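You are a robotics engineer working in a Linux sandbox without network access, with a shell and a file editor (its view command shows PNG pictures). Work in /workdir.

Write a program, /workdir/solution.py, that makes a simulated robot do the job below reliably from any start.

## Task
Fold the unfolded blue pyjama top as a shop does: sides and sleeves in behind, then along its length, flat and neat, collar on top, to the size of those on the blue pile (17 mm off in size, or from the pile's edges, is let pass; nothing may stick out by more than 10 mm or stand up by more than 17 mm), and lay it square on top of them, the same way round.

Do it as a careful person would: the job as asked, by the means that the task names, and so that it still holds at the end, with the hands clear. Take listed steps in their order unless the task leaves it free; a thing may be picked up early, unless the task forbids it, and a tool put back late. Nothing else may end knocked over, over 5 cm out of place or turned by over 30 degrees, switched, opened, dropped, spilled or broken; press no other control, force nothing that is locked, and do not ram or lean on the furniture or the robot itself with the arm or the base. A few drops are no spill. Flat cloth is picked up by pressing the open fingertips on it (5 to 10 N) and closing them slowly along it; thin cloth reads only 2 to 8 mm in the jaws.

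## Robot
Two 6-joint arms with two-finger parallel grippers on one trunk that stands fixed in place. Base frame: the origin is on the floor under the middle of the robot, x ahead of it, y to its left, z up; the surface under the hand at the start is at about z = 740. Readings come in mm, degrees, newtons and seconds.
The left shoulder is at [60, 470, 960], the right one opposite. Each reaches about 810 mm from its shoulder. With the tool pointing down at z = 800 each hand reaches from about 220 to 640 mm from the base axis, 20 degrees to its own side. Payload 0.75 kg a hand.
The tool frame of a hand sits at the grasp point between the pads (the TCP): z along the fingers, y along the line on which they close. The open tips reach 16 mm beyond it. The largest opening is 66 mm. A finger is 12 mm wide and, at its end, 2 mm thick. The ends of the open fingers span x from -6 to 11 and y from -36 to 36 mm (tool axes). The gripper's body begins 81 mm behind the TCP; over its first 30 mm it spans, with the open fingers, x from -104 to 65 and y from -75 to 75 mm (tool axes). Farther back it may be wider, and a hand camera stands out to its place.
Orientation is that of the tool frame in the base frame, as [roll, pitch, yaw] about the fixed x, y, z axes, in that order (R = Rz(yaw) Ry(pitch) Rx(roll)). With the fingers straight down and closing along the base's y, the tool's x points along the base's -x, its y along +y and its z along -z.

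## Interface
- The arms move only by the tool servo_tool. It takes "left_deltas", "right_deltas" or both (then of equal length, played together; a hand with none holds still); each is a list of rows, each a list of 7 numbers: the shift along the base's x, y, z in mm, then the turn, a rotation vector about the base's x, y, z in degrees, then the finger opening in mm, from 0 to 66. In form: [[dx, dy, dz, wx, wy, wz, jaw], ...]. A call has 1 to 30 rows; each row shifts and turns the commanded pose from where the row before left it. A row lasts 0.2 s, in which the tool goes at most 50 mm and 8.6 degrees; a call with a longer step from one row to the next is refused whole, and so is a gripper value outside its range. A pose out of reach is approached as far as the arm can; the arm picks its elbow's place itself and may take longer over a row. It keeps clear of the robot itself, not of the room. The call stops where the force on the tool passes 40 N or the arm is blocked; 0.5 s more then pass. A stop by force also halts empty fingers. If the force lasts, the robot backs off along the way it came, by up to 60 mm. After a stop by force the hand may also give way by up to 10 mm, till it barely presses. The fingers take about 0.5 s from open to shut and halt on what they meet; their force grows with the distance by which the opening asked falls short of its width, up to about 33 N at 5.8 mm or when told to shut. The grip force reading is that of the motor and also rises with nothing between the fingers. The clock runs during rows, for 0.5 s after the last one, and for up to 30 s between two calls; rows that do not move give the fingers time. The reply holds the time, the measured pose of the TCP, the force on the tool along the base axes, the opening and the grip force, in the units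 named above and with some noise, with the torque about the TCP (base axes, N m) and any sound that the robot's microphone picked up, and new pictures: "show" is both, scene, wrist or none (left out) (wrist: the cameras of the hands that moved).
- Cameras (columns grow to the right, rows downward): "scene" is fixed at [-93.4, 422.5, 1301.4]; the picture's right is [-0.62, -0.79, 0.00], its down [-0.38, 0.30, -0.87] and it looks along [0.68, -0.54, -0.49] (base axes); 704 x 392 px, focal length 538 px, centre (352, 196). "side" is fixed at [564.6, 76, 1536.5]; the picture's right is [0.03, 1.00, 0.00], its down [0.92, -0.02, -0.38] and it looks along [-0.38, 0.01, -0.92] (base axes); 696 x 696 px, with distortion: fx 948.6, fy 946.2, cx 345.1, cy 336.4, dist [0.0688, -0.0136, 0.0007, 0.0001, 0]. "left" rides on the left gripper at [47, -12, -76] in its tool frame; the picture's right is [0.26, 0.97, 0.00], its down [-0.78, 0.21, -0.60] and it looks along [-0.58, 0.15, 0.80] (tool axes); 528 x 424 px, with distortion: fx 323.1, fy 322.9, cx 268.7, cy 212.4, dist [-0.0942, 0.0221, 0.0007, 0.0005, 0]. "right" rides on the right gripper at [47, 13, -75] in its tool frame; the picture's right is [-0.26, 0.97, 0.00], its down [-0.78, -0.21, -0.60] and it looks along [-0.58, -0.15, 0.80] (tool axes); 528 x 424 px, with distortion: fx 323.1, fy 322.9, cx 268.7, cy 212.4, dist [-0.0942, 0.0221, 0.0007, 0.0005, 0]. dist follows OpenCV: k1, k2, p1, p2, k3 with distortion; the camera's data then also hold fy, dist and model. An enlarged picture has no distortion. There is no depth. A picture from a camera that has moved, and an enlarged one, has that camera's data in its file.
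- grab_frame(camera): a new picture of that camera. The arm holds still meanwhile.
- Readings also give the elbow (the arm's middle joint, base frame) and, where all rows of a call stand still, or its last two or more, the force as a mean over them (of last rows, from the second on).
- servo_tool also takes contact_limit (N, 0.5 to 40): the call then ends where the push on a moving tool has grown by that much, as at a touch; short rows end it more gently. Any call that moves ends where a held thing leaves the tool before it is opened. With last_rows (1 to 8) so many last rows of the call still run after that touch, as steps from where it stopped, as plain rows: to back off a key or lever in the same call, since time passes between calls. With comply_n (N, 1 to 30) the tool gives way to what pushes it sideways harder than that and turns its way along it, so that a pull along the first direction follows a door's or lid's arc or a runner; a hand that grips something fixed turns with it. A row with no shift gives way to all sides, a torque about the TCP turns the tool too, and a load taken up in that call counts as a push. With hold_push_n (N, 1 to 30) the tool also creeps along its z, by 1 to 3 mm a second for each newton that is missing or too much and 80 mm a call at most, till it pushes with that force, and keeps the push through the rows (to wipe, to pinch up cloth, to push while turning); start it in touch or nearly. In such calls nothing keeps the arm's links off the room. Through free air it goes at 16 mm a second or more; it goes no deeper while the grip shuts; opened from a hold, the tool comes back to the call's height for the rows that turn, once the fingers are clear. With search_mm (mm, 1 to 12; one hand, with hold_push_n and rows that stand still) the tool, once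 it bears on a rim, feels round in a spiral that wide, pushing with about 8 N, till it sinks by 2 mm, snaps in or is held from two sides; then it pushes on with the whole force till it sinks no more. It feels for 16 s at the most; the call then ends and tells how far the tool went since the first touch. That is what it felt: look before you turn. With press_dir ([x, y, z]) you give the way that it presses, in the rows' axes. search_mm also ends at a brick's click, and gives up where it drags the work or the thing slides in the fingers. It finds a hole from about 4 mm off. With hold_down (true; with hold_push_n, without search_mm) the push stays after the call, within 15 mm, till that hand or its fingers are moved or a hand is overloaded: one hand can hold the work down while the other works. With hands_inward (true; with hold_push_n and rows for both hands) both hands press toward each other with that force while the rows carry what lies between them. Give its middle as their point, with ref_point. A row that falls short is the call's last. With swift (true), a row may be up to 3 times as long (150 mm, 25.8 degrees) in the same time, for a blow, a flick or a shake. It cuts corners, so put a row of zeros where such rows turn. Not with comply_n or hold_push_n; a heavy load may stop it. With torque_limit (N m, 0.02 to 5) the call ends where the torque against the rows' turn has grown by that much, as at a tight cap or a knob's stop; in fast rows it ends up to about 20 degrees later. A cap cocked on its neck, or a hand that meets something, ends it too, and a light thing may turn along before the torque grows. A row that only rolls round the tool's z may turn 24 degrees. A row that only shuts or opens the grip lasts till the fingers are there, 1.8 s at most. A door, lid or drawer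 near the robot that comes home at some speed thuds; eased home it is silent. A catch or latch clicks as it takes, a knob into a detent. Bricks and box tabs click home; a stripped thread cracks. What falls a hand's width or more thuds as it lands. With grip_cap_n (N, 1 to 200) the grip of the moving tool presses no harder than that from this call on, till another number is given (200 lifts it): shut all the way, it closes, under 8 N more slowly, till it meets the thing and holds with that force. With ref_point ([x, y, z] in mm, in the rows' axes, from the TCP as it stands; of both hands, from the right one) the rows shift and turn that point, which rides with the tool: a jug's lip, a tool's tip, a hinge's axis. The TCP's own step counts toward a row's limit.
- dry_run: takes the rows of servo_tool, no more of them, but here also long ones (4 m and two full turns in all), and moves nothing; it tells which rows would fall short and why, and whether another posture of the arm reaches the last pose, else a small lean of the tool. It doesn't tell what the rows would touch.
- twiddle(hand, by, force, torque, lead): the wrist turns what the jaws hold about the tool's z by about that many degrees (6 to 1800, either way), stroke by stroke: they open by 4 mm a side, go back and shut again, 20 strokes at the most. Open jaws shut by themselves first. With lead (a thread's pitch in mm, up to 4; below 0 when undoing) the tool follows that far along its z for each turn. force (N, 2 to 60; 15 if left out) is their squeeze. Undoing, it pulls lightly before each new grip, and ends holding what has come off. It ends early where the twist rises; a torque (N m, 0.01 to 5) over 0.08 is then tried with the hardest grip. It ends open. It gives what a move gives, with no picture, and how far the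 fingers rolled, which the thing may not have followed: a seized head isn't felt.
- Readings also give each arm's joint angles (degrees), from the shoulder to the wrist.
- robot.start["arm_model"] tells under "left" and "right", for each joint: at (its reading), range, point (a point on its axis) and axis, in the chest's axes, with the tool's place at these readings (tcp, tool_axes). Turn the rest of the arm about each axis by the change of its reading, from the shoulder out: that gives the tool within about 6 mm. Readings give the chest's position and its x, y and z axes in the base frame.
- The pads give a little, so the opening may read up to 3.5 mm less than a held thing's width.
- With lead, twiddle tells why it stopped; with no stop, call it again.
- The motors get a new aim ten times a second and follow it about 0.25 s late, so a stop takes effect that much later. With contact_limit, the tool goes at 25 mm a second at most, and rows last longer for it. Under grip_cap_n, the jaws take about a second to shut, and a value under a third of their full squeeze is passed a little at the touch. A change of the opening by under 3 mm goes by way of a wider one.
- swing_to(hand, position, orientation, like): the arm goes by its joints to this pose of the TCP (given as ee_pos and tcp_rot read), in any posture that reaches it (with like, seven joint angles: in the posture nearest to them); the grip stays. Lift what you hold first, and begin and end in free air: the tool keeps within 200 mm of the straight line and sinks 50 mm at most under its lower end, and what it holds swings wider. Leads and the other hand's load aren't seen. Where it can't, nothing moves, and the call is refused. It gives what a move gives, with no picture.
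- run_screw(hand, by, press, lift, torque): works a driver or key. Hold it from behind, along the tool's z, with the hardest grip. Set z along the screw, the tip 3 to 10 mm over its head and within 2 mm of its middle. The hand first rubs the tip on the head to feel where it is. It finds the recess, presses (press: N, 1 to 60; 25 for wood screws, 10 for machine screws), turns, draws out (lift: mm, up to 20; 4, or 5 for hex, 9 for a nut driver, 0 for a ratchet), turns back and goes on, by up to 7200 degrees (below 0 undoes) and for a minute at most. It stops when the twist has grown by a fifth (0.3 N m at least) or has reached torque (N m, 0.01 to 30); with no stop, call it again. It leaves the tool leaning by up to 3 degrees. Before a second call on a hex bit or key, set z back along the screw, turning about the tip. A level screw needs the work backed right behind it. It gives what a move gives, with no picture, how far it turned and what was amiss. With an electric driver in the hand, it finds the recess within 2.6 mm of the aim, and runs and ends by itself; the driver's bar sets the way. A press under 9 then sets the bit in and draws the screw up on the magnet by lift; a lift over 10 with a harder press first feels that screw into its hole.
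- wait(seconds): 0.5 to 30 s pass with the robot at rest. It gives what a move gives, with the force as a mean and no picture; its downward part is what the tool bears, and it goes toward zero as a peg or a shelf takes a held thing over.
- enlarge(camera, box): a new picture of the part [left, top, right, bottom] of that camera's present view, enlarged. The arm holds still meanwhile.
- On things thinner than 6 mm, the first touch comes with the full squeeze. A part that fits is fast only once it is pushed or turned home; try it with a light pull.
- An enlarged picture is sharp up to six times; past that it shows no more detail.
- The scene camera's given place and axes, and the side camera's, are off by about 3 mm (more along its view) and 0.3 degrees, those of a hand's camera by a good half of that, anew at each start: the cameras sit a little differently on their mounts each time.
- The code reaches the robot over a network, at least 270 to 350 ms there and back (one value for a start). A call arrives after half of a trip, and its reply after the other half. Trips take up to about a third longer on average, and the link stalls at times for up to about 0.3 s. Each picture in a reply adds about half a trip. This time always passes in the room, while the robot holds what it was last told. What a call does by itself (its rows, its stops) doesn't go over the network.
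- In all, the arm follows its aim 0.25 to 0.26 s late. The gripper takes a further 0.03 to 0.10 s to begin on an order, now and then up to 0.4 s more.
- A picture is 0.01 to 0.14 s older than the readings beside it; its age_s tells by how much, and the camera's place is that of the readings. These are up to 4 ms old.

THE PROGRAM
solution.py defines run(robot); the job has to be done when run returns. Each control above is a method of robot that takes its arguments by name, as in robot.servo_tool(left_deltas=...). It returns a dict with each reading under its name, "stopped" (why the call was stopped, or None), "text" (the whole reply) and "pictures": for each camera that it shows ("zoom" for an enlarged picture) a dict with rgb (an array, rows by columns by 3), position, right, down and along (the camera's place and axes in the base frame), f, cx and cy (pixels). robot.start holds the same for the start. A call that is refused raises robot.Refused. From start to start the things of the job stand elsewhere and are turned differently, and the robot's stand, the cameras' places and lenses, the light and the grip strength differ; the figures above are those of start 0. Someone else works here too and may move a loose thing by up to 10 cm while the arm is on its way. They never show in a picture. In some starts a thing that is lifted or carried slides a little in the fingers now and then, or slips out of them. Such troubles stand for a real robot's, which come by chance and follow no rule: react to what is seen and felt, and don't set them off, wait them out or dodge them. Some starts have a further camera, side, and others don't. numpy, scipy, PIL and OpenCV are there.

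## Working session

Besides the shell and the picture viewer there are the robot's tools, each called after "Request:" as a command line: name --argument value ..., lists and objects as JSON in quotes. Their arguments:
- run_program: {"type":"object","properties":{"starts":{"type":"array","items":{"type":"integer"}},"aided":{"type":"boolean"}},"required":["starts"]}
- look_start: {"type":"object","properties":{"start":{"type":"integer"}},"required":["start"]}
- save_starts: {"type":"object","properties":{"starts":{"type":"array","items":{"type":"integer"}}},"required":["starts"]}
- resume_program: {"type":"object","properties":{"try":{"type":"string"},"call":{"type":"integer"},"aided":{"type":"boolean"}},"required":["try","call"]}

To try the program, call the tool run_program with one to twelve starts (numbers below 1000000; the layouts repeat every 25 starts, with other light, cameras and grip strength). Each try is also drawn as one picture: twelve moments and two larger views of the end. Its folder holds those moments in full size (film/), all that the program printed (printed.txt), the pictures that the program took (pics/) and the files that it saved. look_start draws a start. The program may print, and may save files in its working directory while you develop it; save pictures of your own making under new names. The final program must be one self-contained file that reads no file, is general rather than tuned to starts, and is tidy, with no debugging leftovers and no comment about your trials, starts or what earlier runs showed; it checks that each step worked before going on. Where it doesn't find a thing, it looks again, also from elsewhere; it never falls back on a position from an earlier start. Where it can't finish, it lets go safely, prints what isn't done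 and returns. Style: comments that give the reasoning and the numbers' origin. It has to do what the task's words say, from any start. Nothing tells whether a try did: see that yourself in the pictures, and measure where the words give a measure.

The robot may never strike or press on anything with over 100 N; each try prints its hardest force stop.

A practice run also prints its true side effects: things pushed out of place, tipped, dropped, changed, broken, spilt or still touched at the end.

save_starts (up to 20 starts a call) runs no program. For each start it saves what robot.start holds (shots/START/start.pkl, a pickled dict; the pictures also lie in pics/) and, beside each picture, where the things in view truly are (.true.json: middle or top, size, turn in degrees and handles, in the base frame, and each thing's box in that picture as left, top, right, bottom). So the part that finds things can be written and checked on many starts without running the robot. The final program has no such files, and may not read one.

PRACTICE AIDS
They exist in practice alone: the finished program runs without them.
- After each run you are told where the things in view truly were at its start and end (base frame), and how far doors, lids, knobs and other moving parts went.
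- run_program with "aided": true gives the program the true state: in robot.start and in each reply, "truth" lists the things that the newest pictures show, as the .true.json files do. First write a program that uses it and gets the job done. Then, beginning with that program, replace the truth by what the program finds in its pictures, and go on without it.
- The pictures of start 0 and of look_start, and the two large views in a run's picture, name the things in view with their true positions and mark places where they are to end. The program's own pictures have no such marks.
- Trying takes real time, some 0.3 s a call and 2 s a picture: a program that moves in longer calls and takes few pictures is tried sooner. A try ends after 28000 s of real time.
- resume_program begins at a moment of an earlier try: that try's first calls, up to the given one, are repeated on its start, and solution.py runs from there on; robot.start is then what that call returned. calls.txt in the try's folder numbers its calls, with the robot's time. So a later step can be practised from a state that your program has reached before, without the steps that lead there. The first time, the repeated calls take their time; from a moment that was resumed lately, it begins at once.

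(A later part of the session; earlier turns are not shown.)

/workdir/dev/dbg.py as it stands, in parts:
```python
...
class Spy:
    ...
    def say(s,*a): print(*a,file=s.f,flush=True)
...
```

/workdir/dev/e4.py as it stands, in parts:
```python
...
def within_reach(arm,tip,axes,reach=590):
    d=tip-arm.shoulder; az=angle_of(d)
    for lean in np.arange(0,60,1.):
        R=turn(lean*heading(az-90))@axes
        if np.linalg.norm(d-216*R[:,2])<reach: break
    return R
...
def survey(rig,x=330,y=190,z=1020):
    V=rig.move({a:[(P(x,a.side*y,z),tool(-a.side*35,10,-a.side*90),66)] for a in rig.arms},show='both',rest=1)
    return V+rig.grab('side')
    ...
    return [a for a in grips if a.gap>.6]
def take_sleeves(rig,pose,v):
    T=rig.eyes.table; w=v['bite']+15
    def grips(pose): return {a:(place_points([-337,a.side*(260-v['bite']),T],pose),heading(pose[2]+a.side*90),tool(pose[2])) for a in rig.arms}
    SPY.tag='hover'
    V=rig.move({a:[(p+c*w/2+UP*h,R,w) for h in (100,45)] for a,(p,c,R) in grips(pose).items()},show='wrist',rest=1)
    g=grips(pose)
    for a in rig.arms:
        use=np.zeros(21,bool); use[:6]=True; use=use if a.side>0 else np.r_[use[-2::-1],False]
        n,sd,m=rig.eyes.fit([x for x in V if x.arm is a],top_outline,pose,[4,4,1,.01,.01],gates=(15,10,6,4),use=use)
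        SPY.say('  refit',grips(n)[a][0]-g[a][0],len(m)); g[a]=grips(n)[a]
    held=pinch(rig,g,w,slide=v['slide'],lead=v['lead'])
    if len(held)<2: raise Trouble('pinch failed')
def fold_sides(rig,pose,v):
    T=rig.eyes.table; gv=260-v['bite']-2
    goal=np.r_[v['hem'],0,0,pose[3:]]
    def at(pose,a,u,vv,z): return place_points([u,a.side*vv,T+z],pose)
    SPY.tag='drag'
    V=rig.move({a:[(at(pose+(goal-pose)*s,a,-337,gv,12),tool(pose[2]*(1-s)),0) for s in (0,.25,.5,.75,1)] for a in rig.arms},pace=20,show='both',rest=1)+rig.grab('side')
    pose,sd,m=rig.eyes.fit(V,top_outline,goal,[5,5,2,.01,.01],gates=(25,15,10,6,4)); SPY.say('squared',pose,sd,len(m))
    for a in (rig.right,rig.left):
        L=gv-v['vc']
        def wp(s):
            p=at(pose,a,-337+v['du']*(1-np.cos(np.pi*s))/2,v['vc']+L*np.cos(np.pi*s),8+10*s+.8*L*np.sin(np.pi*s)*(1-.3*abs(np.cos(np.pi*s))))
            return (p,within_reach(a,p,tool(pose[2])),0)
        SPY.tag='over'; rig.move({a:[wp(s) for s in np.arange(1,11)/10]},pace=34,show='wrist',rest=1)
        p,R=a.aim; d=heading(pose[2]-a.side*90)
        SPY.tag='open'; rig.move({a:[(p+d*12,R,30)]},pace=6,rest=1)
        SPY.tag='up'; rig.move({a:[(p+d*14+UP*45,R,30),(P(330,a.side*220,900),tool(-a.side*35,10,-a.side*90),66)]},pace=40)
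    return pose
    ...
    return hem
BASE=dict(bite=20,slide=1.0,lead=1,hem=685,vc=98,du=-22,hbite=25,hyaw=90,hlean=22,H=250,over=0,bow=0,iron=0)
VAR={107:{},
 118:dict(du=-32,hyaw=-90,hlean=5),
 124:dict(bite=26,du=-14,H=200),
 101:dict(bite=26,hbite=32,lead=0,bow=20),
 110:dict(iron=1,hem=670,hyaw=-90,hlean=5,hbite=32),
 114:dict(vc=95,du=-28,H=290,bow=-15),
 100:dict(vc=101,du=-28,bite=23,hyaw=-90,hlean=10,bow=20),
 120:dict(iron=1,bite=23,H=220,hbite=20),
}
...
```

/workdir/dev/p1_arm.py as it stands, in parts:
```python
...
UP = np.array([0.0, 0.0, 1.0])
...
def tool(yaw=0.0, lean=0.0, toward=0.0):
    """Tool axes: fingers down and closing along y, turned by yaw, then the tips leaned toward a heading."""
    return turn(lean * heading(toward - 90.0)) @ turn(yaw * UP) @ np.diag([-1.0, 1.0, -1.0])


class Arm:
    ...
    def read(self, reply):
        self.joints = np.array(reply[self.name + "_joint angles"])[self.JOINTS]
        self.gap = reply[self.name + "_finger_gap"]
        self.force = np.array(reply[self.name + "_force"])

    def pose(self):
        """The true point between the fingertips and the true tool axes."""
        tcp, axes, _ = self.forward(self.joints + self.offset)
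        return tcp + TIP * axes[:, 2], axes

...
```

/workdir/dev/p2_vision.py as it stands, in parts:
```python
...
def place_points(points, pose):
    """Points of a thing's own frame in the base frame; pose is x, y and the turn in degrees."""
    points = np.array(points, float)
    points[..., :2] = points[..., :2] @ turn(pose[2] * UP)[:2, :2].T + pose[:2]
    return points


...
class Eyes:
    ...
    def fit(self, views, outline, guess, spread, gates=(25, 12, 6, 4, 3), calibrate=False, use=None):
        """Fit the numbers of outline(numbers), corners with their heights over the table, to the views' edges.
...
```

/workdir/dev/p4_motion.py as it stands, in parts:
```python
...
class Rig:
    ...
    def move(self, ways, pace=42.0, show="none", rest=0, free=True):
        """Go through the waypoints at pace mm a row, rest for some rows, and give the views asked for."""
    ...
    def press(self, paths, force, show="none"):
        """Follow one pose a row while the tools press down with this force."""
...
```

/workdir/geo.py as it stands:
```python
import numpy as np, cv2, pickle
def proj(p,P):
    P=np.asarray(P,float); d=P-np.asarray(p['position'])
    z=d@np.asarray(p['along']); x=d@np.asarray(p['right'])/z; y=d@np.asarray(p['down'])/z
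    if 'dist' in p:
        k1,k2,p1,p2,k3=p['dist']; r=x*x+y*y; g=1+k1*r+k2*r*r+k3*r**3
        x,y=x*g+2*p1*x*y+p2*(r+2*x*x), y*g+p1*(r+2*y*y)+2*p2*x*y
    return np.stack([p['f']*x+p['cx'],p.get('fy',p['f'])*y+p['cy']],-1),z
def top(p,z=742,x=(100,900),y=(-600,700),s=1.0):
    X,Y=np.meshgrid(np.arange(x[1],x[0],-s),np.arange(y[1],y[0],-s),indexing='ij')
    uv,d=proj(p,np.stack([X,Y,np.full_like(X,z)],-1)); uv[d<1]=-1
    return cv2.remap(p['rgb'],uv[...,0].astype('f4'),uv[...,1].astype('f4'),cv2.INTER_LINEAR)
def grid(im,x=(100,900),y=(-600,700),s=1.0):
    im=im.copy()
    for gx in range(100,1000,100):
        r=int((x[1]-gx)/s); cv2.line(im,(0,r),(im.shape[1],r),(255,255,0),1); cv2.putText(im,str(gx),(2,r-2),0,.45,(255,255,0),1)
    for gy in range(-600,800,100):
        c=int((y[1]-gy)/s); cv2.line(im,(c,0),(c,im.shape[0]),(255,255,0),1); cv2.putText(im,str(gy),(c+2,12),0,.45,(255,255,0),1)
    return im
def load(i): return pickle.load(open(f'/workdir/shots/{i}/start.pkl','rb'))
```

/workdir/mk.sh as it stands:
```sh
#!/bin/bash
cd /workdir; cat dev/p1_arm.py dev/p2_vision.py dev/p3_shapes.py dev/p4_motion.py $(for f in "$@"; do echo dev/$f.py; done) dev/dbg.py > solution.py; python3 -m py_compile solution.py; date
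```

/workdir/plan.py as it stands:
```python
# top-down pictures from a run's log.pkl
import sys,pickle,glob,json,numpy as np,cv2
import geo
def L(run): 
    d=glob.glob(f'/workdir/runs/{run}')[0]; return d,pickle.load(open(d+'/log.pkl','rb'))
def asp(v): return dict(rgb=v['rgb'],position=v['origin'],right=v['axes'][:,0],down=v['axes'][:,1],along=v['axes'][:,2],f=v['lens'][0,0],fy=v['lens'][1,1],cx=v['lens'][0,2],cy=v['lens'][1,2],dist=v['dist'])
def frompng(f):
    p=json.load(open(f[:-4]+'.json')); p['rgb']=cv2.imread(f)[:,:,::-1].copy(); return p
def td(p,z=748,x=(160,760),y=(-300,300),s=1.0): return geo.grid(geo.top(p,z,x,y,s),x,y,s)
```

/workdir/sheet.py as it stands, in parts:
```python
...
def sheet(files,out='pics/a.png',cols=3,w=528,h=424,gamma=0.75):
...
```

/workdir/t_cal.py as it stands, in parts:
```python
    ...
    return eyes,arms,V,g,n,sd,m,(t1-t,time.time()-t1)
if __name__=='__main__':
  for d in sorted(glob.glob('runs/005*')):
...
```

View /workdir/pics/a.png

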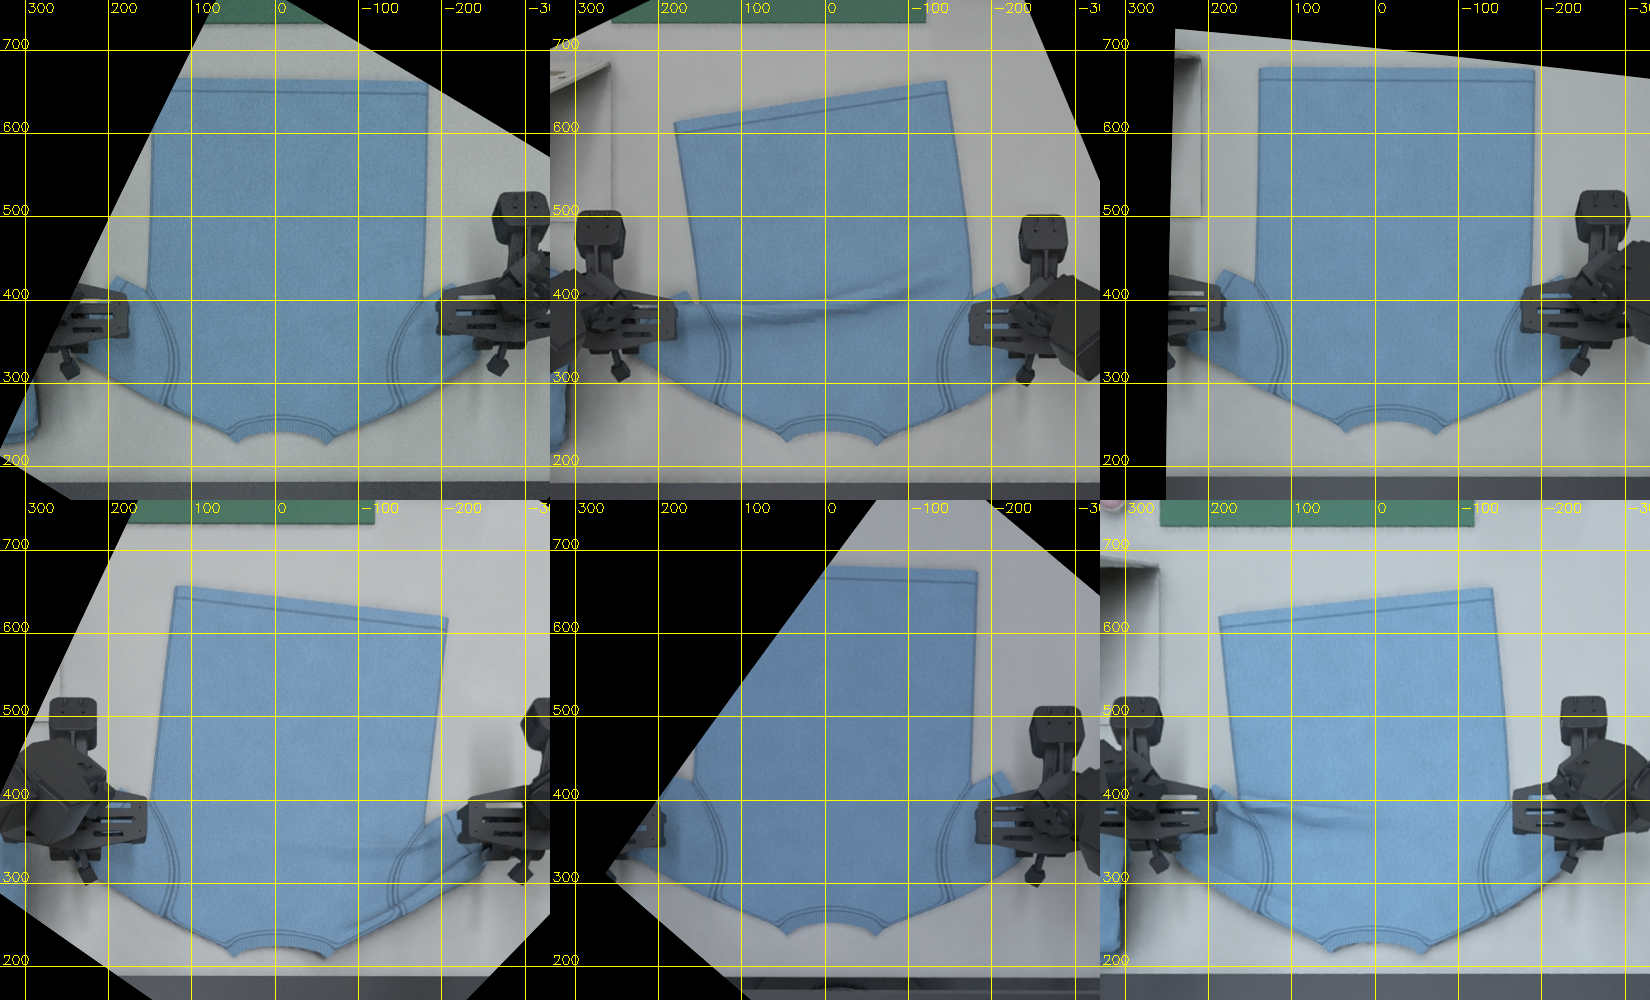

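```bash
cd /workdir && python3 - <<'E'
s=open('dev/e4.py').read()
a=s.index("    goal=np.r_[v['hem'],0,0,pose[3:]]"); b=s.index("    for a in (rig.right,rig.left):")
s=s[:a]+"    def at(pose,a,u,vv,z): return place_points([u,a.side*vv,T+z],pose)\n"+s[b:]
s=s.replace("def take_sleeves(",'''def slide(rig,pose,v):
    T=rig.eyes.table; goal=np.r_[max(v['hem'],pose[0]+5),0,0,pose[3:]]
    def at(a,s,z=0):
        p=place_points([v['pu'],a.side*(v['pv']+2*s),T+z],pose+(goal-pose)*s); return p
    R={a:within_reach(a,max((at(a,0),at(a,1)),key=lambda p:np.linalg.norm(p-a.shoulder)),tool(0),580) for a in rig.arms}
    SPY.tag='reach'; rig.move({a:[(at(a,0,45),R[a],0),(at(a,0,12),R[a],0)] for a in rig.arms},rest=1)
    k=int(max(np.linalg.norm(at(a,1)-at(a,0)) for a in rig.arms)/14)+1
    SPY.tag='slide'; rig.press({a:[(at(a,s,12),R[a],0) for s in [0]*6+list(np.arange(1,k+1)/k)] for a in rig.arms},v['pf'])
    SPY.tag='off'; rig.move({a:[(a.aim[0]+UP*35,R[a],0)] for a in rig.arms})
    SPY.tag='survey0'; V=survey(rig)
    n,sd,m=rig.eyes.fit(V,top_outline,goal,[15,15,4,.01,.01],gates=(40,25,15,10,6,4)); SPY.say('squared',n,sd,len(m),m[:,3].std())
    return n
def take_sleeves(''')
s=s.replace("    take_sleeves(rig,pose,v)\n","    pose=slide(rig,pose,v)\n    take_sleeves(rig,pose,v)\n")
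s=s.replace("bite=20,slide=1.0,lead=1,hem=685,","bite=24,slide=1.0,lead=0,hem=692,pu=-140,pv=125,pf=4,")
s=s.replace("124:dict(bite=26,","124:dict(pu=-180,bite=27,").replace("101:dict(bite=26,","101:dict(pu=-110,bite=27,").replace("iron=1,hem=670,","iron=1,pv=100,").replace("bite=23,hyaw","bite=22,pf=6,hyaw").replace("iron=1,bite=23,","iron=1,pu=-180,")
open('dev/e4.py','w').write(s)
E
./mk.sh e4 && python3 fake.py 124; tail -3 /tmp/fake_start124/log.txt | cut -c1-200; python3 fake.py 110 | head;  tail -1 /tmp/fake_start110/log.txt | cut -c1-200
```

```text
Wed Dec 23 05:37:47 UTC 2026
jump left [315.6 -82.4 851.6] [ -2.1 -15.2  24.7   0.8 -11.   -7.9]
#30 62.6s rt3 half open2 | l [484.4  70.9 757.2] e=[-1.4  3.6 -4.8] F=[-0.6  0.5  0.7] gap=40.0 | r [530.3 -98.9 756.5] e=[-3.4 -2.6 -5.5] F=[-0.1 -0.1  0.1] gap=40.0
#31 64.0s rt3 half up2 | l [494.7  67.5 841.8] e=[ 4.2 -1.2 19.8] F=[-0.6  0.5  0.7] gap=40.0 | r [541.4 -93.5 841.8] e=[ 2.9  1.4 19.7] F=[-0.1 -0.1  0.1] gap=40.0
#32 69.2s rt3 survey survey2 | l [ 279.6  189.8 1028.4] e=[-0.4 -0.2  8.4] F=[-0.6  0.5  0.7] gap=66.0 | r [ 281.9 -183.1 1033.4] e=[ 1.9  6.9 13.4] F=[-0.1 -0.1  0.1] gap=66.0
jump left [296.5 -78.9 853.4] [ -2.2 -15.8  26.    0.4 -12.2  -6.2]
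#43 83.0s rt3 survey survey2 | l [ 280.8  181.1 1036.6] e=[ 0.8 -8.9 16.6] F=[ 0.3 -0.6 -0.3] gap=66.0 | r [ 281.2 -176.6 1029.7] e=[ 1.2 13.4  9.7] F=[-0.3  1.1  0. ] gap=66.0
```

Request:
run_program --starts '[107,118,124,101,110,114,100,120]' --aided true

```text
start 107: the program ran to its end; ended at 80 s after 33 calls; force stops 0; side effects: none; picture: runs/008_start107/film.png
truly, at the start (base frame, mm): unfolded blue pyjama top middle [420.0, -24.0, 742.0], its own corners (two of the hem, then the upper outer ends) [[613.0, 186.0, 742.0], [681.0, -140.0, 742.0], [359.0, -295.0, 743.0], [256.0, 200.0, 743.0]], the middle of its top edge [221.0, -65.0, 742.0], 100% lying open; folded blue pyjama top middle [326.0, 400.0, 771.0], turned -75.0 degrees; folded blue pyjama top middle [325.0, 409.0, 750.0], turned -78.0 degrees
truly, at the end (base frame, mm): unfolded blue pyjama top middle [422.0, -10.0, 754.0], its own corners (two of the hem, then the upper outer ends) [[495.0, 139.0, 743.0], [507.0, -175.0, 744.0], [443.0, 19.0, 760.0], [454.0, 61.0, 745.0]], the middle of its top edge [519.0, -15.0, 747.0], 34% lying open; folded blue pyjama top middle [326.0, 400.0, 771.0], turned -75.0 degrees; folded blue pyjama top middle [325.0, 409.0, 750.0], turned -78.0 degrees
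truly, parts that move: small brown box back top flap turns from 90 (shut) to 0 (open) degrees: 0 at the start, 0 to 0 on the way, 0 at the end; small brown box right top flap turns from 90 (shut) to 0 (open) degrees: -0 at the start, -0 to -0 on the way, -0 at the end; small brown box front top flap turns from 90 (shut) to 0 (open) degrees: 0 at the start, 0 to 0 on the way, 0 at the end; small brown box left top flap turns from 90 (shut) to 0 (open) degrees: 0 at the start, 0 to 0 on the way, 0 at the end; small brown box left wall turns from 90 (shut) to 0 (open) degrees: 2 at the start, 2 to 2 on the way, 2 at the end; small brown box back wall turns from 90 (shut) to 0 (open) degrees: 178 at the start, 178 to 178 on the way, 178 at the end

start 118: the program ran to its end; ended at 28 s after 12 calls; force stops 0; side effects: pyjama top is still touched; picture: runs/008_start118/film.png
truly, at the start (base frame, mm): unfolded blue pyjama top middle [432.0, -21.0, 742.0], its own corners (two of the hem, then the upper outer ends) [[661.0, 148.0, 742.0], [665.0, -185.0, 742.0], [322.0, -274.0, 742.0], [314.0, 230.0, 743.0]], the middle of its top edge [229.0, -24.0, 742.0], 100% lying open; folded blue pyjama top middle [344.0, 369.0, 771.0], turned -88.0 degrees; folded blue pyjama top middle [343.0, 373.0, 750.0], turned -90.0 degrees
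truly, at the end (base frame, mm): unfolded blue pyjama top middle [459.0, -6.0, 742.0], its own corners (two of the hem, then the upper outer ends) [[687.0, 164.0, 742.0], [692.0, -169.0, 742.0], [352.0, -250.0, 741.0], [342.0, 237.0, 741.0]], the middle of its top edge [262.0, -10.0, 742.0], 100% lying open; folded blue pyjama top middle [344.0, 373.0, 771.0], turned -87.0 degrees; folded blue pyjama top middle [343.0, 376.0, 750.0], turned -90.0 degrees; parcel leaflet middle [591.0, 470.0, 873.0], turned 90.0 degrees
truly, parts that move: small brown box back top flap turns from 90 (shut) to 0 (open) degrees: 0 at the start, 0 to 0 on the way, 0 at the end; small brown box right top flap turns from 90 (shut) to 0 (open) degrees: -0 at the start, -0 to -0 on the way, -0 at the end; small brown box front top flap turns from 90 (shut) to 0 (open) degrees: 0 at the start, 0 to 0 on the way, 0 at the end; small brown box left top flap turns from 90 (shut) to 0 (open) degrees: 0 at the start, 0 to 0 on the way, 0 at the end
)
         ~~~~^^^^^
  File "solution.py", line 602, in main
    take_sleeves(rig,pose,v)
    ~~~~~~~~~~~~^^^^^^^^^^^^
  File "solution.py", line 544, in take_sleeves
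    if len(held)<2: raise Trouble('pinch failed')
                    ^^^^^^^^^^^^^^^^^^^^^^^^^^^^^
<run_path>.Trouble: pinch failed

start 124: the program ran to its end; ended at 81 s after 33 calls; force stops 0; side effects: none; picture: runs/008_start124/film.png
truly, at the start (base frame, mm): unfolded blue pyjama top middle [410.0, -38.0, 742.0], its own corners (two of the hem, then the upper outer ends) [[586.0, 187.0, 742.0], [679.0, -132.0, 742.0], [371.0, -312.0, 743.0], [229.0, 172.0, 743.0]], the middle of its top edge [215.0, -95.0, 742.0], 100% lying open; folded blue pyjama top middle [336.0, 388.0, 771.0], turned -93.0 degrees; folded blue pyjama top middle [335.0, 388.0, 750.0], turned -96.0 degrees; parcel leaflet middle [591.0, 470.0, 873.0], turned 90.0 degrees
truly, at the end (base frame, mm): unfolded blue pyjama top middle [501.0, 4.0, 752.0], its own corners (two of the hem, then the upper outer ends) [[626.0, 86.0, 747.0], [620.0, -87.0, 747.0], [488.0, 29.0, 759.0], [494.0, 81.0, 750.0]], the middle of its top edge [588.0, -5.0, 746.0], 32% lying open; folded blue pyjama top middle [336.0, 388.0, 771.0], turned -93.0 degrees; folded blue pyjama top middle [335.0, 388.0, 750.0], turned -96.0 degrees
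truly, parts that move: small brown box back top flap turns from 90 (shut) to 0 (open) degrees: 0 at the start, 0 to 0 on the way, 0 at the end; small brown box right top flap turns from 90 (shut) to 0 (open) degrees: -0 at the start, -0 to -0 on the way, -0 at the end; small brown box front top flap turns from 90 (shut) to 0 (open) degrees: 0 at the start, 0 to 0 on the way, 0 at the end; small brown box left top flap turns from 90 (shut) to 0 (open) degrees: 0 at the start, 0 to 0 on the way, 0 at the end; small brown box left wall turns from 90 (shut) to 0 (open) degrees: 2 at the start, 2 to 2 on the way, 2 at the end; small brown box back wall turns from 90 (shut) to 0 (open) degrees: 178 at the start, 178 to 178 on the way, 178 at the end
  return _methods._mean(a, axis=axis, dtype=dtype,
  ret = ret.dtype.type(ret / rcount)

start 101: the program ran to its end; ended at 81 s after 33 calls; force stops 0; side effects: none; picture: runs/008_start101/film.png
truly, at the start (base frame, mm): unfolded blue pyjama top middle [436.0, -69.0, 742.0], its own corners (two of the hem, then the upper outer ends) [[628.0, 142.0, 742.0], [697.0, -184.0, 742.0], [376.0, -339.0, 743.0], [273.0, 154.0, 742.0]], the middle of its top edge [238.0, -110.0, 742.0], 100% lying open; folded blue pyjama top middle [328.0, 397.0, 771.0], turned -67.0 degrees; folded blue pyjama top middle [325.0, 400.0, 750.0], turned -70.0 degrees; parcel leaflet middle [591.0, 420.0, 873.0], turned 90.0 degrees
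truly, at the end (base frame, mm): unfolded blue pyjama top middle [450.0, -29.0, 754.0], its own corners (two of the hem, then the upper outer ends) [[506.0, 103.0, 746.0], [557.0, -99.0, 746.0], [452.0, -26.0, 746.0], [465.0, 47.0, 758.0]], the middle of its top edge [556.0, -9.0, 748.0], 30% lying open; folded blue pyjama top middle [328.0, 397.0, 771.0], turned -67.0 degrees; folded blue pyjama top middle [325.0, 400.0, 750.0], turned -70.0 degrees
truly, parts that move: small brown box back top flap turns from 90 (shut) to 0 (open) degrees: 0 at the start, 0 to 0 on the way, 0 at the end; small brown box right top flap turns from 90 (shut) to 0 (open) degrees: -0 at the start, -0 to -0 on the way, -0 at the end; small brown box left top flap turns from 90 (shut) to 0 (open) degrees: 0 at the start, 0 to 0 on the way, 0 at the end; small brown box front top flap turns from 90 (shut) to 0 (open) degrees: 0 at the start, 0 to 0 on the way, 0 at the end

start 110: the program ran to its end; ended at 81 s after 35 calls; force stops 1, the hardest at 40 N; side effects: none; picture: runs/008_start110/film.png
truly, at the start (base frame, mm): unfolded blue pyjama top middle [407.0, -57.0, 742.0], its own corners (two of the hem, then the upper outer ends) [[639.0, 109.0, 742.0], [638.0, -224.0, 742.0], [291.0, -309.0, 743.0], [293.0, 195.0, 743.0]], the middle of its top edge [204.0, -57.0, 742.0], 100% lying open; folded blue pyjama top middle [343.0, 382.0, 771.0], turned -89.0 degrees; folded blue pyjama top middle [342.0, 385.0, 750.0], turned -92.0 degrees; parcel leaflet middle [591.0, 470.0, 873.0], turned 90.0 degrees
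truly, at the end (base frame, mm): unfolded blue pyjama top middle [452.0, -9.0, 747.0], its own corners (two of the hem, then the upper outer ends) [[626.0, 140.0, 742.0], [648.0, -156.0, 743.0], [328.0, 22.0, 753.0], [322.0, -48.0, 755.0]], the middle of its top edge [261.0, -17.0, 742.0], 59% lying open; folded blue pyjama top middle [343.0, 382.0, 771.0], turned -89.0 degrees; folded blue pyjama top middle [342.0, 385.0, 750.0], turned -92.0 degrees
truly, parts that move: small brown box back top flap turns from 90 (shut) to 0 (open) degrees: 0 at the start, 0 to 0 on the way, 0 at the end; small brown box right top flap turns from 90 (shut) to 0 (open) degrees: -0 at the start, -0 to -0 on the way, -0 at the end; small brown box front top flap turns from 90 (shut) to 0 (open) degrees: 0 at the start, 0 to 0 on the way, 0 at the end; small brown box left top flap turns from 90 (shut) to 0 (open) degrees: 0 at the start, 0 to 0 on the way, 0 at the end; small brown box left wall turns from 90 (shut) to 0 (open) degrees: 2 at the start, 2 to 2 on the way, 2 at the end; small brown box back wall turns from 90 (shut) to 0 (open) degrees: 178 at the start, 178 to 178 on the way, 178 at the end
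   try: main(spy)
         ~~~~^^^^^
  File "solution.py", line 612, in main
    half(rig,strip,v)
    ~~~~^^^^^^^^^^^^^
  File "solution.py", line 570, in half
    if len(held)<2: raise Trouble('pinch 2 failed')
                    ^^^^^^^^^^^^^^^^^^^^^^^^^^^^^^^
<run_path>.Trouble: pinch 2 failed

start 114: the program ran to its end; ended at 80 s after 33 calls; force stops 0; side effects: none; picture: runs/008_start114/film.png
truly, at the start (base frame, mm): unfolded blue pyjama top middle [474.0, -83.0, 742.0], its own corners (two of the hem, then the upper outer ends) [[715.0, 70.0, 742.0], [695.0, -262.0, 742.0], [345.0, -328.0, 743.0], [374.0, 176.0, 743.0]], the middle of its top edge [271.0, -71.0, 742.0], 100% lying open; folded blue pyjama top middle [348.0, 359.0, 771.0], turned -86.0 degrees; folded blue pyjama top middle [349.0, 364.0, 750.0], turned -88.0 degrees
truly, at the end (base frame, mm): unfolded blue pyjama top middle [421.0, -7.0, 755.0], its own corners (two of the hem, then the upper outer ends) [[464.0, 133.0, 745.0], [500.0, -179.0, 742.0], [430.0, 22.0, 751.0], [454.0, 98.0, 745.0]], the middle of its top edge [511.0, -4.0, 752.0], 33% lying open; folded blue pyjama top middle [347.0, 363.0, 771.0], turned -85.0 degrees; folded blue pyjama top middle [348.0, 368.0, 750.0], turned -88.0 degrees
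truly, parts that move: small brown box back top flap turns from 90 (shut) to 0 (open) degrees: 0 at the start, 0 to 0 on the way, 0 at the end; small brown box right top flap turns from 90 (shut) to 0 (open) degrees: -0 at the start, -0 to -0 on the way, -0 at the end; small brown box front top flap turns from 90 (shut) to 0 (open) degrees: 0 at the start, 0 to 0 on the way, 0 at the end; small brown box left top flap turns from 90 (shut) to 0 (open) degrees: 0 at the start, 0 to 0 on the way, 0 at the end; small brown box back wall turns from 90 (shut) to 0 (open) degrees: 178 at the start, 178 to 178 on the way, 178 at the end; small brown box left wall turns from 90 (shut) to 0 (open) degrees: 2 at the start, 2 to 2 on the way, 2 at the end

start 100: the program ran to its end; ended at 79 s after 33 calls; force stops 0; side effects: none; picture: runs/008_start100/film.png
truly, at the start (base frame, mm): unfolded blue pyjama top middle [436.0, 49.0, 742.0], its own corners (two of the hem, then the upper outer ends) [[648.0, 240.0, 742.0], [684.0, -91.0, 742.0], [349.0, -214.0, 743.0], [295.0, 288.0, 743.0]], the middle of its top edge [234.0, 27.0, 742.0], 100% lying open; folded blue pyjama top middle [361.0, 475.0, 771.0], turned -84.0 degrees; folded blue pyjama top middle [361.0, 482.0, 750.0], turned -87.0 degrees
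truly, at the end (base frame, mm): unfolded blue pyjama top middle [438.0, -10.0, 754.0], its own corners (two of the hem, then the upper outer ends) [[539.0, 31.0, 757.0], [499.0, -161.0, 742.0], [464.0, -112.0, 745.0], [471.0, 70.0, 752.0]], the middle of its top edge [519.0, -5.0, 752.0], 29% lying open; folded blue pyjama top middle [361.0, 475.0, 771.0], turned -84.0 degrees; folded blue pyjama top middle [361.0, 482.0, 750.0], turned -87.0 degrees
truly, parts that move: small brown box left top flap turns from 90 (shut) to 0 (open) degrees: 0 at the start, 0 to 0 on the way, 0 at the end; small brown box front top flap turns from 90 (shut) to 0 (open) degrees: 0 at the start, 0 to 0 on the way, 0 at the end; small brown box back top flap turns from 90 (shut) to 0 (open) degrees: 0 at the start, 0 to 0 on the way, 0 at the end; small brown box right top flap turns from 90 (shut) to 0 (open) degrees: -0 at the start, -0 to -0 on the way, -0 at the end; small brown box left wall turns from 90 (shut) to 0 (open) degrees: 2 at the start, 2 to 2 on the way, 2 at the end; small brown box back wall turns from 90 (shut) to 0 (open) degrees: 178 at the start, 178 to 178 on the way, 178 at the end

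start 120: the program ran to its end; ended at 28 s after 12 calls; force stops 0; side effects: pyjama top is still touched; picture: runs/008_start120/film.png
truly, at the start (base frame, mm): unfolded blue pyjama top middle [415.0, -1.0, 742.0], its own corners (two of the hem, then the upper outer ends) [[628.0, 189.0, 742.0], [663.0, -142.0, 742.0], [327.0, -264.0, 743.0], [274.0, 238.0, 743.0]], the middle of its top edge [213.0, -22.0, 742.0], 100% lying open; folded blue pyjama top middle [326.0, 378.0, 771.0], turned -93.0 degrees; folded blue pyjama top middle [325.0, 378.0, 750.0], turned -96.0 degrees; parcel leaflet middle [591.0, 470.0, 873.0], turned 90.0 degrees
truly, at the end (base frame, mm): unfolded blue pyjama top middle [453.0, -6.0, 742.0], its own corners (two of the hem, then the upper outer ends) [[674.0, 171.0, 742.0], [691.0, -161.0, 742.0], [346.0, -244.0, 741.0], [332.0, 236.0, 741.0]], the middle of its top edge [253.0, -15.0, 742.0], 100% lying open; folded blue pyjama top middle [325.0, 380.0, 771.0], turned -93.0 degrees; folded blue pyjama top middle [324.0, 380.0, 750.0], turned -96.0 degrees; parcel leaflet middle [591.0, 470.0, 873.0], turned 90.0 degrees
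truly, parts that move: small brown box back top flap turns from 90 (shut) to 0 (open) degrees: 0 at the start, 0 to 0 on the way, 0 at the end; small brown box right top flap turns from 90 (shut) to 0 (open) degrees: -0 at the start, -0 to -0 on the way, -0 at the end; small brown box front top flap turns from 90 (shut) to 0 (open) degrees: 0 at the start, 0 to 0 on the way, 0 at the end; small brown box left top flap turns from 90 (shut) to 0 (open) degrees: 0 at the start, 0 to 0 on the way, 0 at the end; small brown box left wall turns from 90 (shut) to 0 (open) degrees: 2 at the start, 2 to 2 on the way, 2 at the end; small brown box back wall turns from 90 (shut) to 0 (open) degrees: 178 at the start, 178 to 178 on the way, 178 at the end
)
         ~~~~^^^^^
  File "solution.py", line 602, in main
    take_sleeves(rig,pose,v)
    ~~~~~~~~~~~~^^^^^^^^^^^^
  File "solution.py", line 544, in take_sleeves
    if len(held)<2: raise Trouble('pinch failed')
                    ^^^^^^^^^^^^^^^^^^^^^^^^^^^^^
<run_path>.Trouble: pinch failed
```

```bash
cd /workdir; rm pics/a.png; for s in 107 124 101 110 114 100 118 120; do echo == $s; grep -E "^squared|^strip|^hem|STOP" runs/008_start$s/log.txt | cut -c1-150; grep -E "close" runs/008_start$s/log.txt | grep -o "gap=[0-9.]*" | tr '\n' ' '; grep truth runs/008_start$s/log.txt | tail -1 | grep -o "top.*"; done; cat > shw.py <<'E'
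# shw.py run tag camera starts...: top-down pictures
import sys
from plan import *; from sheet import sheet
def pick(run,s,tag,cam,k=-1):
    d,l=L(f'{run}_start{s}'); v=[v for v in l['views'] if v['tag']==tag and v['camera']==cam]
    return asp(v[k]) if v else None
def lab(im,t): im=np.ascontiguousarray(im); cv2.putText(im,str(t),(40,40),0,.8,(255,0,0),2); return im
if __name__=='__main__':
    run,tag,cam=sys.argv[1:4]; ims=[]
    for s in sys.argv[4:]:
        for c in cam.split(','):
            p=pick(run,s,tag,c.upper().lower())
            if p: ims.append(lab(td(p,z=750,s=1.1,x=(190,740),y=(-220,220)) if c.islower() else p['rgb'],s))
    sheet(ims,cols=min(4,len(ims)) if cam.islower() else 3,**(dict(w=400,h=500) if cam.islower() else {}))
E
python3 shw.py 008 survey1 side 107 124 101 110 114 100
```

```text
== 107
squared [691.7   2.    1.8   0.1   0.1] [0.2 0.2 0.  0.  0. ] 913 0.8848340432401265
strip [693.   -5.8   0.8 121.8  90.8 107.1 177.3  83.6 100.2] [0.2 1.7 0.2 2.7 1.  0.6 2.7 1.  0.6] 634 1.4348332680394362
hem [529.9 -12.   -2. ] [538.1  -7.9   0.8] [0.3 0.5 0.2] 139 [ 2 33  0  0  0  0  0  0  0  0  0  0 16  0 88]
gap=1.7 gap=2.1 gap=4.8 gap=3.4 top 794.0 open 0.34
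== 124
squared [691.3   7.3   2.6   0.    0. ] [0.2 0.3 0.1 0.  0. ] 580 1.0788469433357741
strip [695.1   3.6   2.1 113.8 105.6 108.4  95.8  93.3  96.9] [0.3 2.3 0.3 2.4 1.4 0.8 2.4 1.3 0.8] 578 1.4586903206371993
hem [595.3  -2.4   1.2] [590.2  -0.2   2.1] [0.4 0.4 0.2] 224 [ 4 91  0  0  0  0  0  0  0  0  0  0 92  1 36]
gap=2.3 gap=2.1 gap=5.9 gap=5.3 top 775.0 open 0.32
== 101
squared [698.4   6.3   6.   -0.1  -0. ] [0.2 0.3 0.1 0.  0. ] 924 1.1587572073525572
strip [700.6   4.5   5.3 102.3  90.9 103.6 110.3  91.8  99.5] [0.3 1.8 0.2 2.7 1.1 0.6 2.  1.1 0.6] 729 1.3802148452278218
hem [550.2 -10.9   9.1] [546.3  -9.9   5.3] [0.3 0.3 0.2] 287 [ 14  53   0   0   0   0   0   0   0   0   0   0 130  10  80]
gap=2.6 gap=2.4 gap=1.8 gap=7.6 top 788.0 open 0.3
== 110
squared [689.9   5.6   2.2   0.2   0.1] [0.2 0.3 0.1 0.  0. ] 949 1.1726703126022753
strip [691.3   2.2   1.7 112.5  83.  104.1 123.2  92.4 105.5] [0.2 1.6 0.2 2.5 1.  0.6 4.8 1.  0.6] 575 1.3894864207984394
strip [693.5  15.4   3.9  98.1  81.8 104.7 164.5  94.8 104. ] [0.2 1.7 0.2 2.4 1.  0.6 4.  1.  0.6] 578 1.4826078157071976
#34 78.2s rt918 pinch press | l [271.7  92.9 743.7] e=[  2.3  16.6 -19.1] F=[ 0.7 -0.7 -0.7] gap=51.9 | r [ 283.5 -118.3  748.3] e=[  2.2 -16.3 -14.4]
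gap=2.5 gap=2.4 gap=0.0 gap=0.0 top 771.0 open 0.59
== 114
squared [711.7   3.6   3.6  -0.    0.1] [0.1 0.3 0.1 0.  0. ] 843 1.2160986689034294
strip [714.6 -11.6   0.8 121.7  83.7 107.3 177.4  87.6  97.3] [0.2 1.5 0.2 3.1 0.9 0.6 2.2 1.  0.6] 636 1.6183683342046815
hem [505.3  -7.2  -2.4] [519.6 -14.2   0.8] [0.2 0.5 0.1] 196 [  0   5   0   0   0   0   0   0   0   0   0   0  15   6 170]
gap=2.2 gap=1.9 gap=5.0 gap=5.3 top 795.0 open 0.33
== 100
squared [697.2   1.1  -1.2   0.3   0.2] [0.2 0.3 0.1 0.  0. ] 1119 1.0769382539504484
strip [697.5  -5.3  -1.8 103.9  95.3 101.5 205.8  78.8 112.3] [0.2 1.7 0.2 1.9 1.  0.6 3.8 1.1 0.6] 718 1.7119323571336569
hem [542.   -8.9  -3.4] [542.6  -0.5  -1.8] [0.6 0.3 0.2] 165 [ 11 121   0   0   0   0   0   0   0   0   0   0   4   0  29]
gap=1.6 gap=2.2 gap=4.1 gap=5.1 top 789.0 open 0.29
== 118
squared [690.7  -0.1   0.7  -0.1   0.2] [0.2 0.3 0.1 0.  0. ] 1059 1.0917591595471685
gap=0.0 gap=1.5 top 751.0 open 1.0
== 120
squared [689.1   2.4   0.7   0.1  -0.1] [0.2 0.3 0.1 0.  0. ] 811 1.4463851683245288
gap=0.0 gap=2.2 top 754.0 open 1.0
```

View /workdir/pics/a.png

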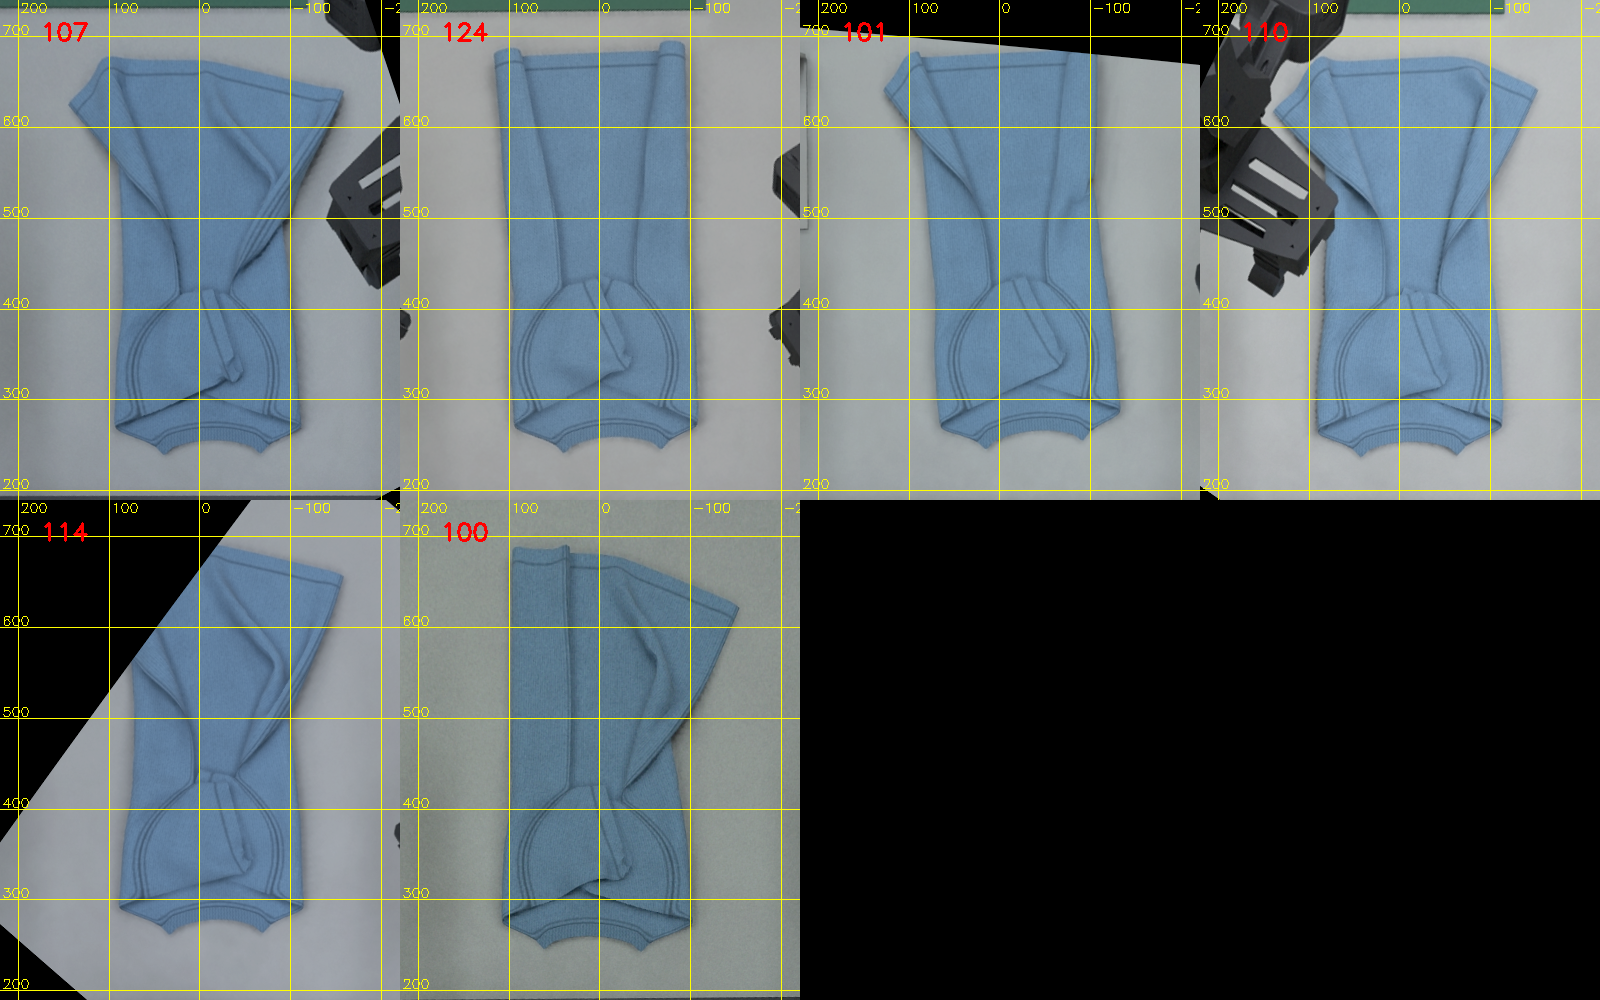

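```bash
cd /workdir && rm pics/a.png; python3 - <<'E'
from shw import *
ims=[lab(td(pick('008',s,'survey2','side'),z=755,s=.8,x=(290,690),y=(-200,200)),s) for s in (124,101,107)]
ims+=[pick('008',124,'survey2','scene')['rgb'],pick('008',124,'raise','scene')['rgb'],pick('008',124,'lay','scene',0)['rgb']]
sheet(ims,cols=3,w=600,h=480)
E
grep -A60 "^strip" runs/008_start124/log.txt | cut -c1-235 | sed 's/F=\[[^]]*\]//g'
```

```text
strip [695.1   3.6   2.1 113.8 105.6 108.4  95.8  93.3  96.9] [0.3 2.3 0.3 2.4 1.4 0.8 2.4 1.3 0.8] 578 1.4586903206371993
#21 53.5s rt454 half hover2 | l [271.2  83.7 794.9] e=[-0.8  2.1 -1.4]  gap=45.0 | r [275.1 -97.6 795. ] e=[ 1.2 -3.8 -1.4]  gap=44.8
#22 55.5s rt467 pinch down | l [272.2  83.  763.7] e=[ 1.2  1.5 -0.6]  gap=45.0 | r [272.9 -96.9 761.7] e=[ 0.  -3.  -2.7]  gap=44.8
#23 58.5s rt551 pinch press | l [272.5  79.5 746.4] e=[  1.5  -2.  -17.9]  gap=44.8 | r [275.1 -92.1 742.6] e=[  2.2   1.8 -21.7]  gap=44.6
   truth [[682, 95, 747], [686, -83, 747], [341, 37, 751], [338, -30, 755]] neck [263.0, -13.0, 742.0] top 766.0 open 0.57
#24 61.0s rt648 pinch close | l [291.5  78.5 746.2] e=[19.  -1.1 -0.3]  gap=5.9 | r [294.2 -88.9 742.8] e=[19.1  3.2  0.2]  gap=5.3
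   truth [[678, 94, 747], [682, -82, 747], [341, 37, 751], [342, -31, 755]] neck [271.0, -13.0, 749.0] top 768.0 open 0.55
#25 63.0s rt719 half raise | l [303.1  89.5 842.9] e=[0.9 6.8 1.5]  gap=3.0 | r [309.3 -99.4 837.4] e=[ 0.7 -6.8 -3.9]  gap=4.9
   truth [[669, 94, 747], [671, -82, 747], [340, 37, 794], [345, -27, 801]] neck [296.0, -14.0, 841.0] top 854.0 open 0.52
#26 65.2s rt801 half raise | l [305.3  81.1 941.2] e=[ 3.1 -1.6 -0.1]  gap=3.0 | r [311.6 -93.7 940.9] e=[ 3.  -1.2 -0.5]  gap=4.9
   truth [[593, 91, 747], [596, -84, 746], [315, 33, 879], [333, -32, 885]] neck [291.0, -16.0, 938.0] top 952.0 open 0.42
   truth [[593, 91, 747], [596, -84, 746], [315, 33, 879], [332, -32, 885]] neck [291.0, -16.0, 938.0] top 952.0 open 0.42
hem [595.3  -2.4   1.2] [590.2  -0.2   2.1] [0.4 0.4 0.2] 224 [ 4 91  0  0  0  0  0  0  0  0  0  0 92  1 36]
#28 68.2s rt905 half lay | l [431.4  90.4 848.5] e=[ 3.1  2.8 -3.9]  gap=3.0 | r [434.2 -89.9 851.6] e=[ 2.3 -2.1 -0.7]  gap=4.9
   truth [[593, 91, 747], [596, -85, 747], [421, 27, 780], [452, 76, 755]] neck [421.0, -8.0, 851.0] top 863.0 open 0.35
#29 70.8s rt1009 half lay | l [550.8  90.2 758.3] e=[-2.3  0.1 -5. ]  gap=3.2 | r [554.1 -86.2 763.3] e=[-2.6 -1.  -0.1]  gap=5.1
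   truth [[622, 88, 747], [619, -87, 747], [490, 30, 758], [495, 81, 749]] neck [547.0, -6.0, 775.0] top 779.0 open 0.3
#30 72.8s rt1092 half open2 | l [568.7  93.3 758. ] e=[-0.4  2.8 -5.3]  gap=40.3 | r [572.9 -83.9 761.7] e=[ 0.1  1.  -1.7]  gap=40.1
   truth [[626, 86, 747], [620, -87, 747], [489, 29, 758], [495, 81, 750]] neck [588.0, -5.0, 746.0] top 775.0 open 0.32
#31 74.7s rt1156 half up2 | l [570.3  92.1 815. ] e=[-3.7  1.5 -8.3]  gap=40.3 | r [574.9 -85.9 812.2] e=[ -2.8  -1.2 -11.2]  gap=40.1
   truth [[626, 86, 747], [620, -87, 747], [488, 29, 759], [494, 81, 750]] neck [588.0, -5.0, 746.0] top 775.0 open 0.32
#32 79.6s rt1172 survey survey2 | l [ 284.4  186.8 1033.5] e=[ 4.4 -3.2 13.5]  gap=65.9 | r [ 284.7 -183.2 1037.7] e=[ 4.7  6.8 17.7]  gap=65.9
```

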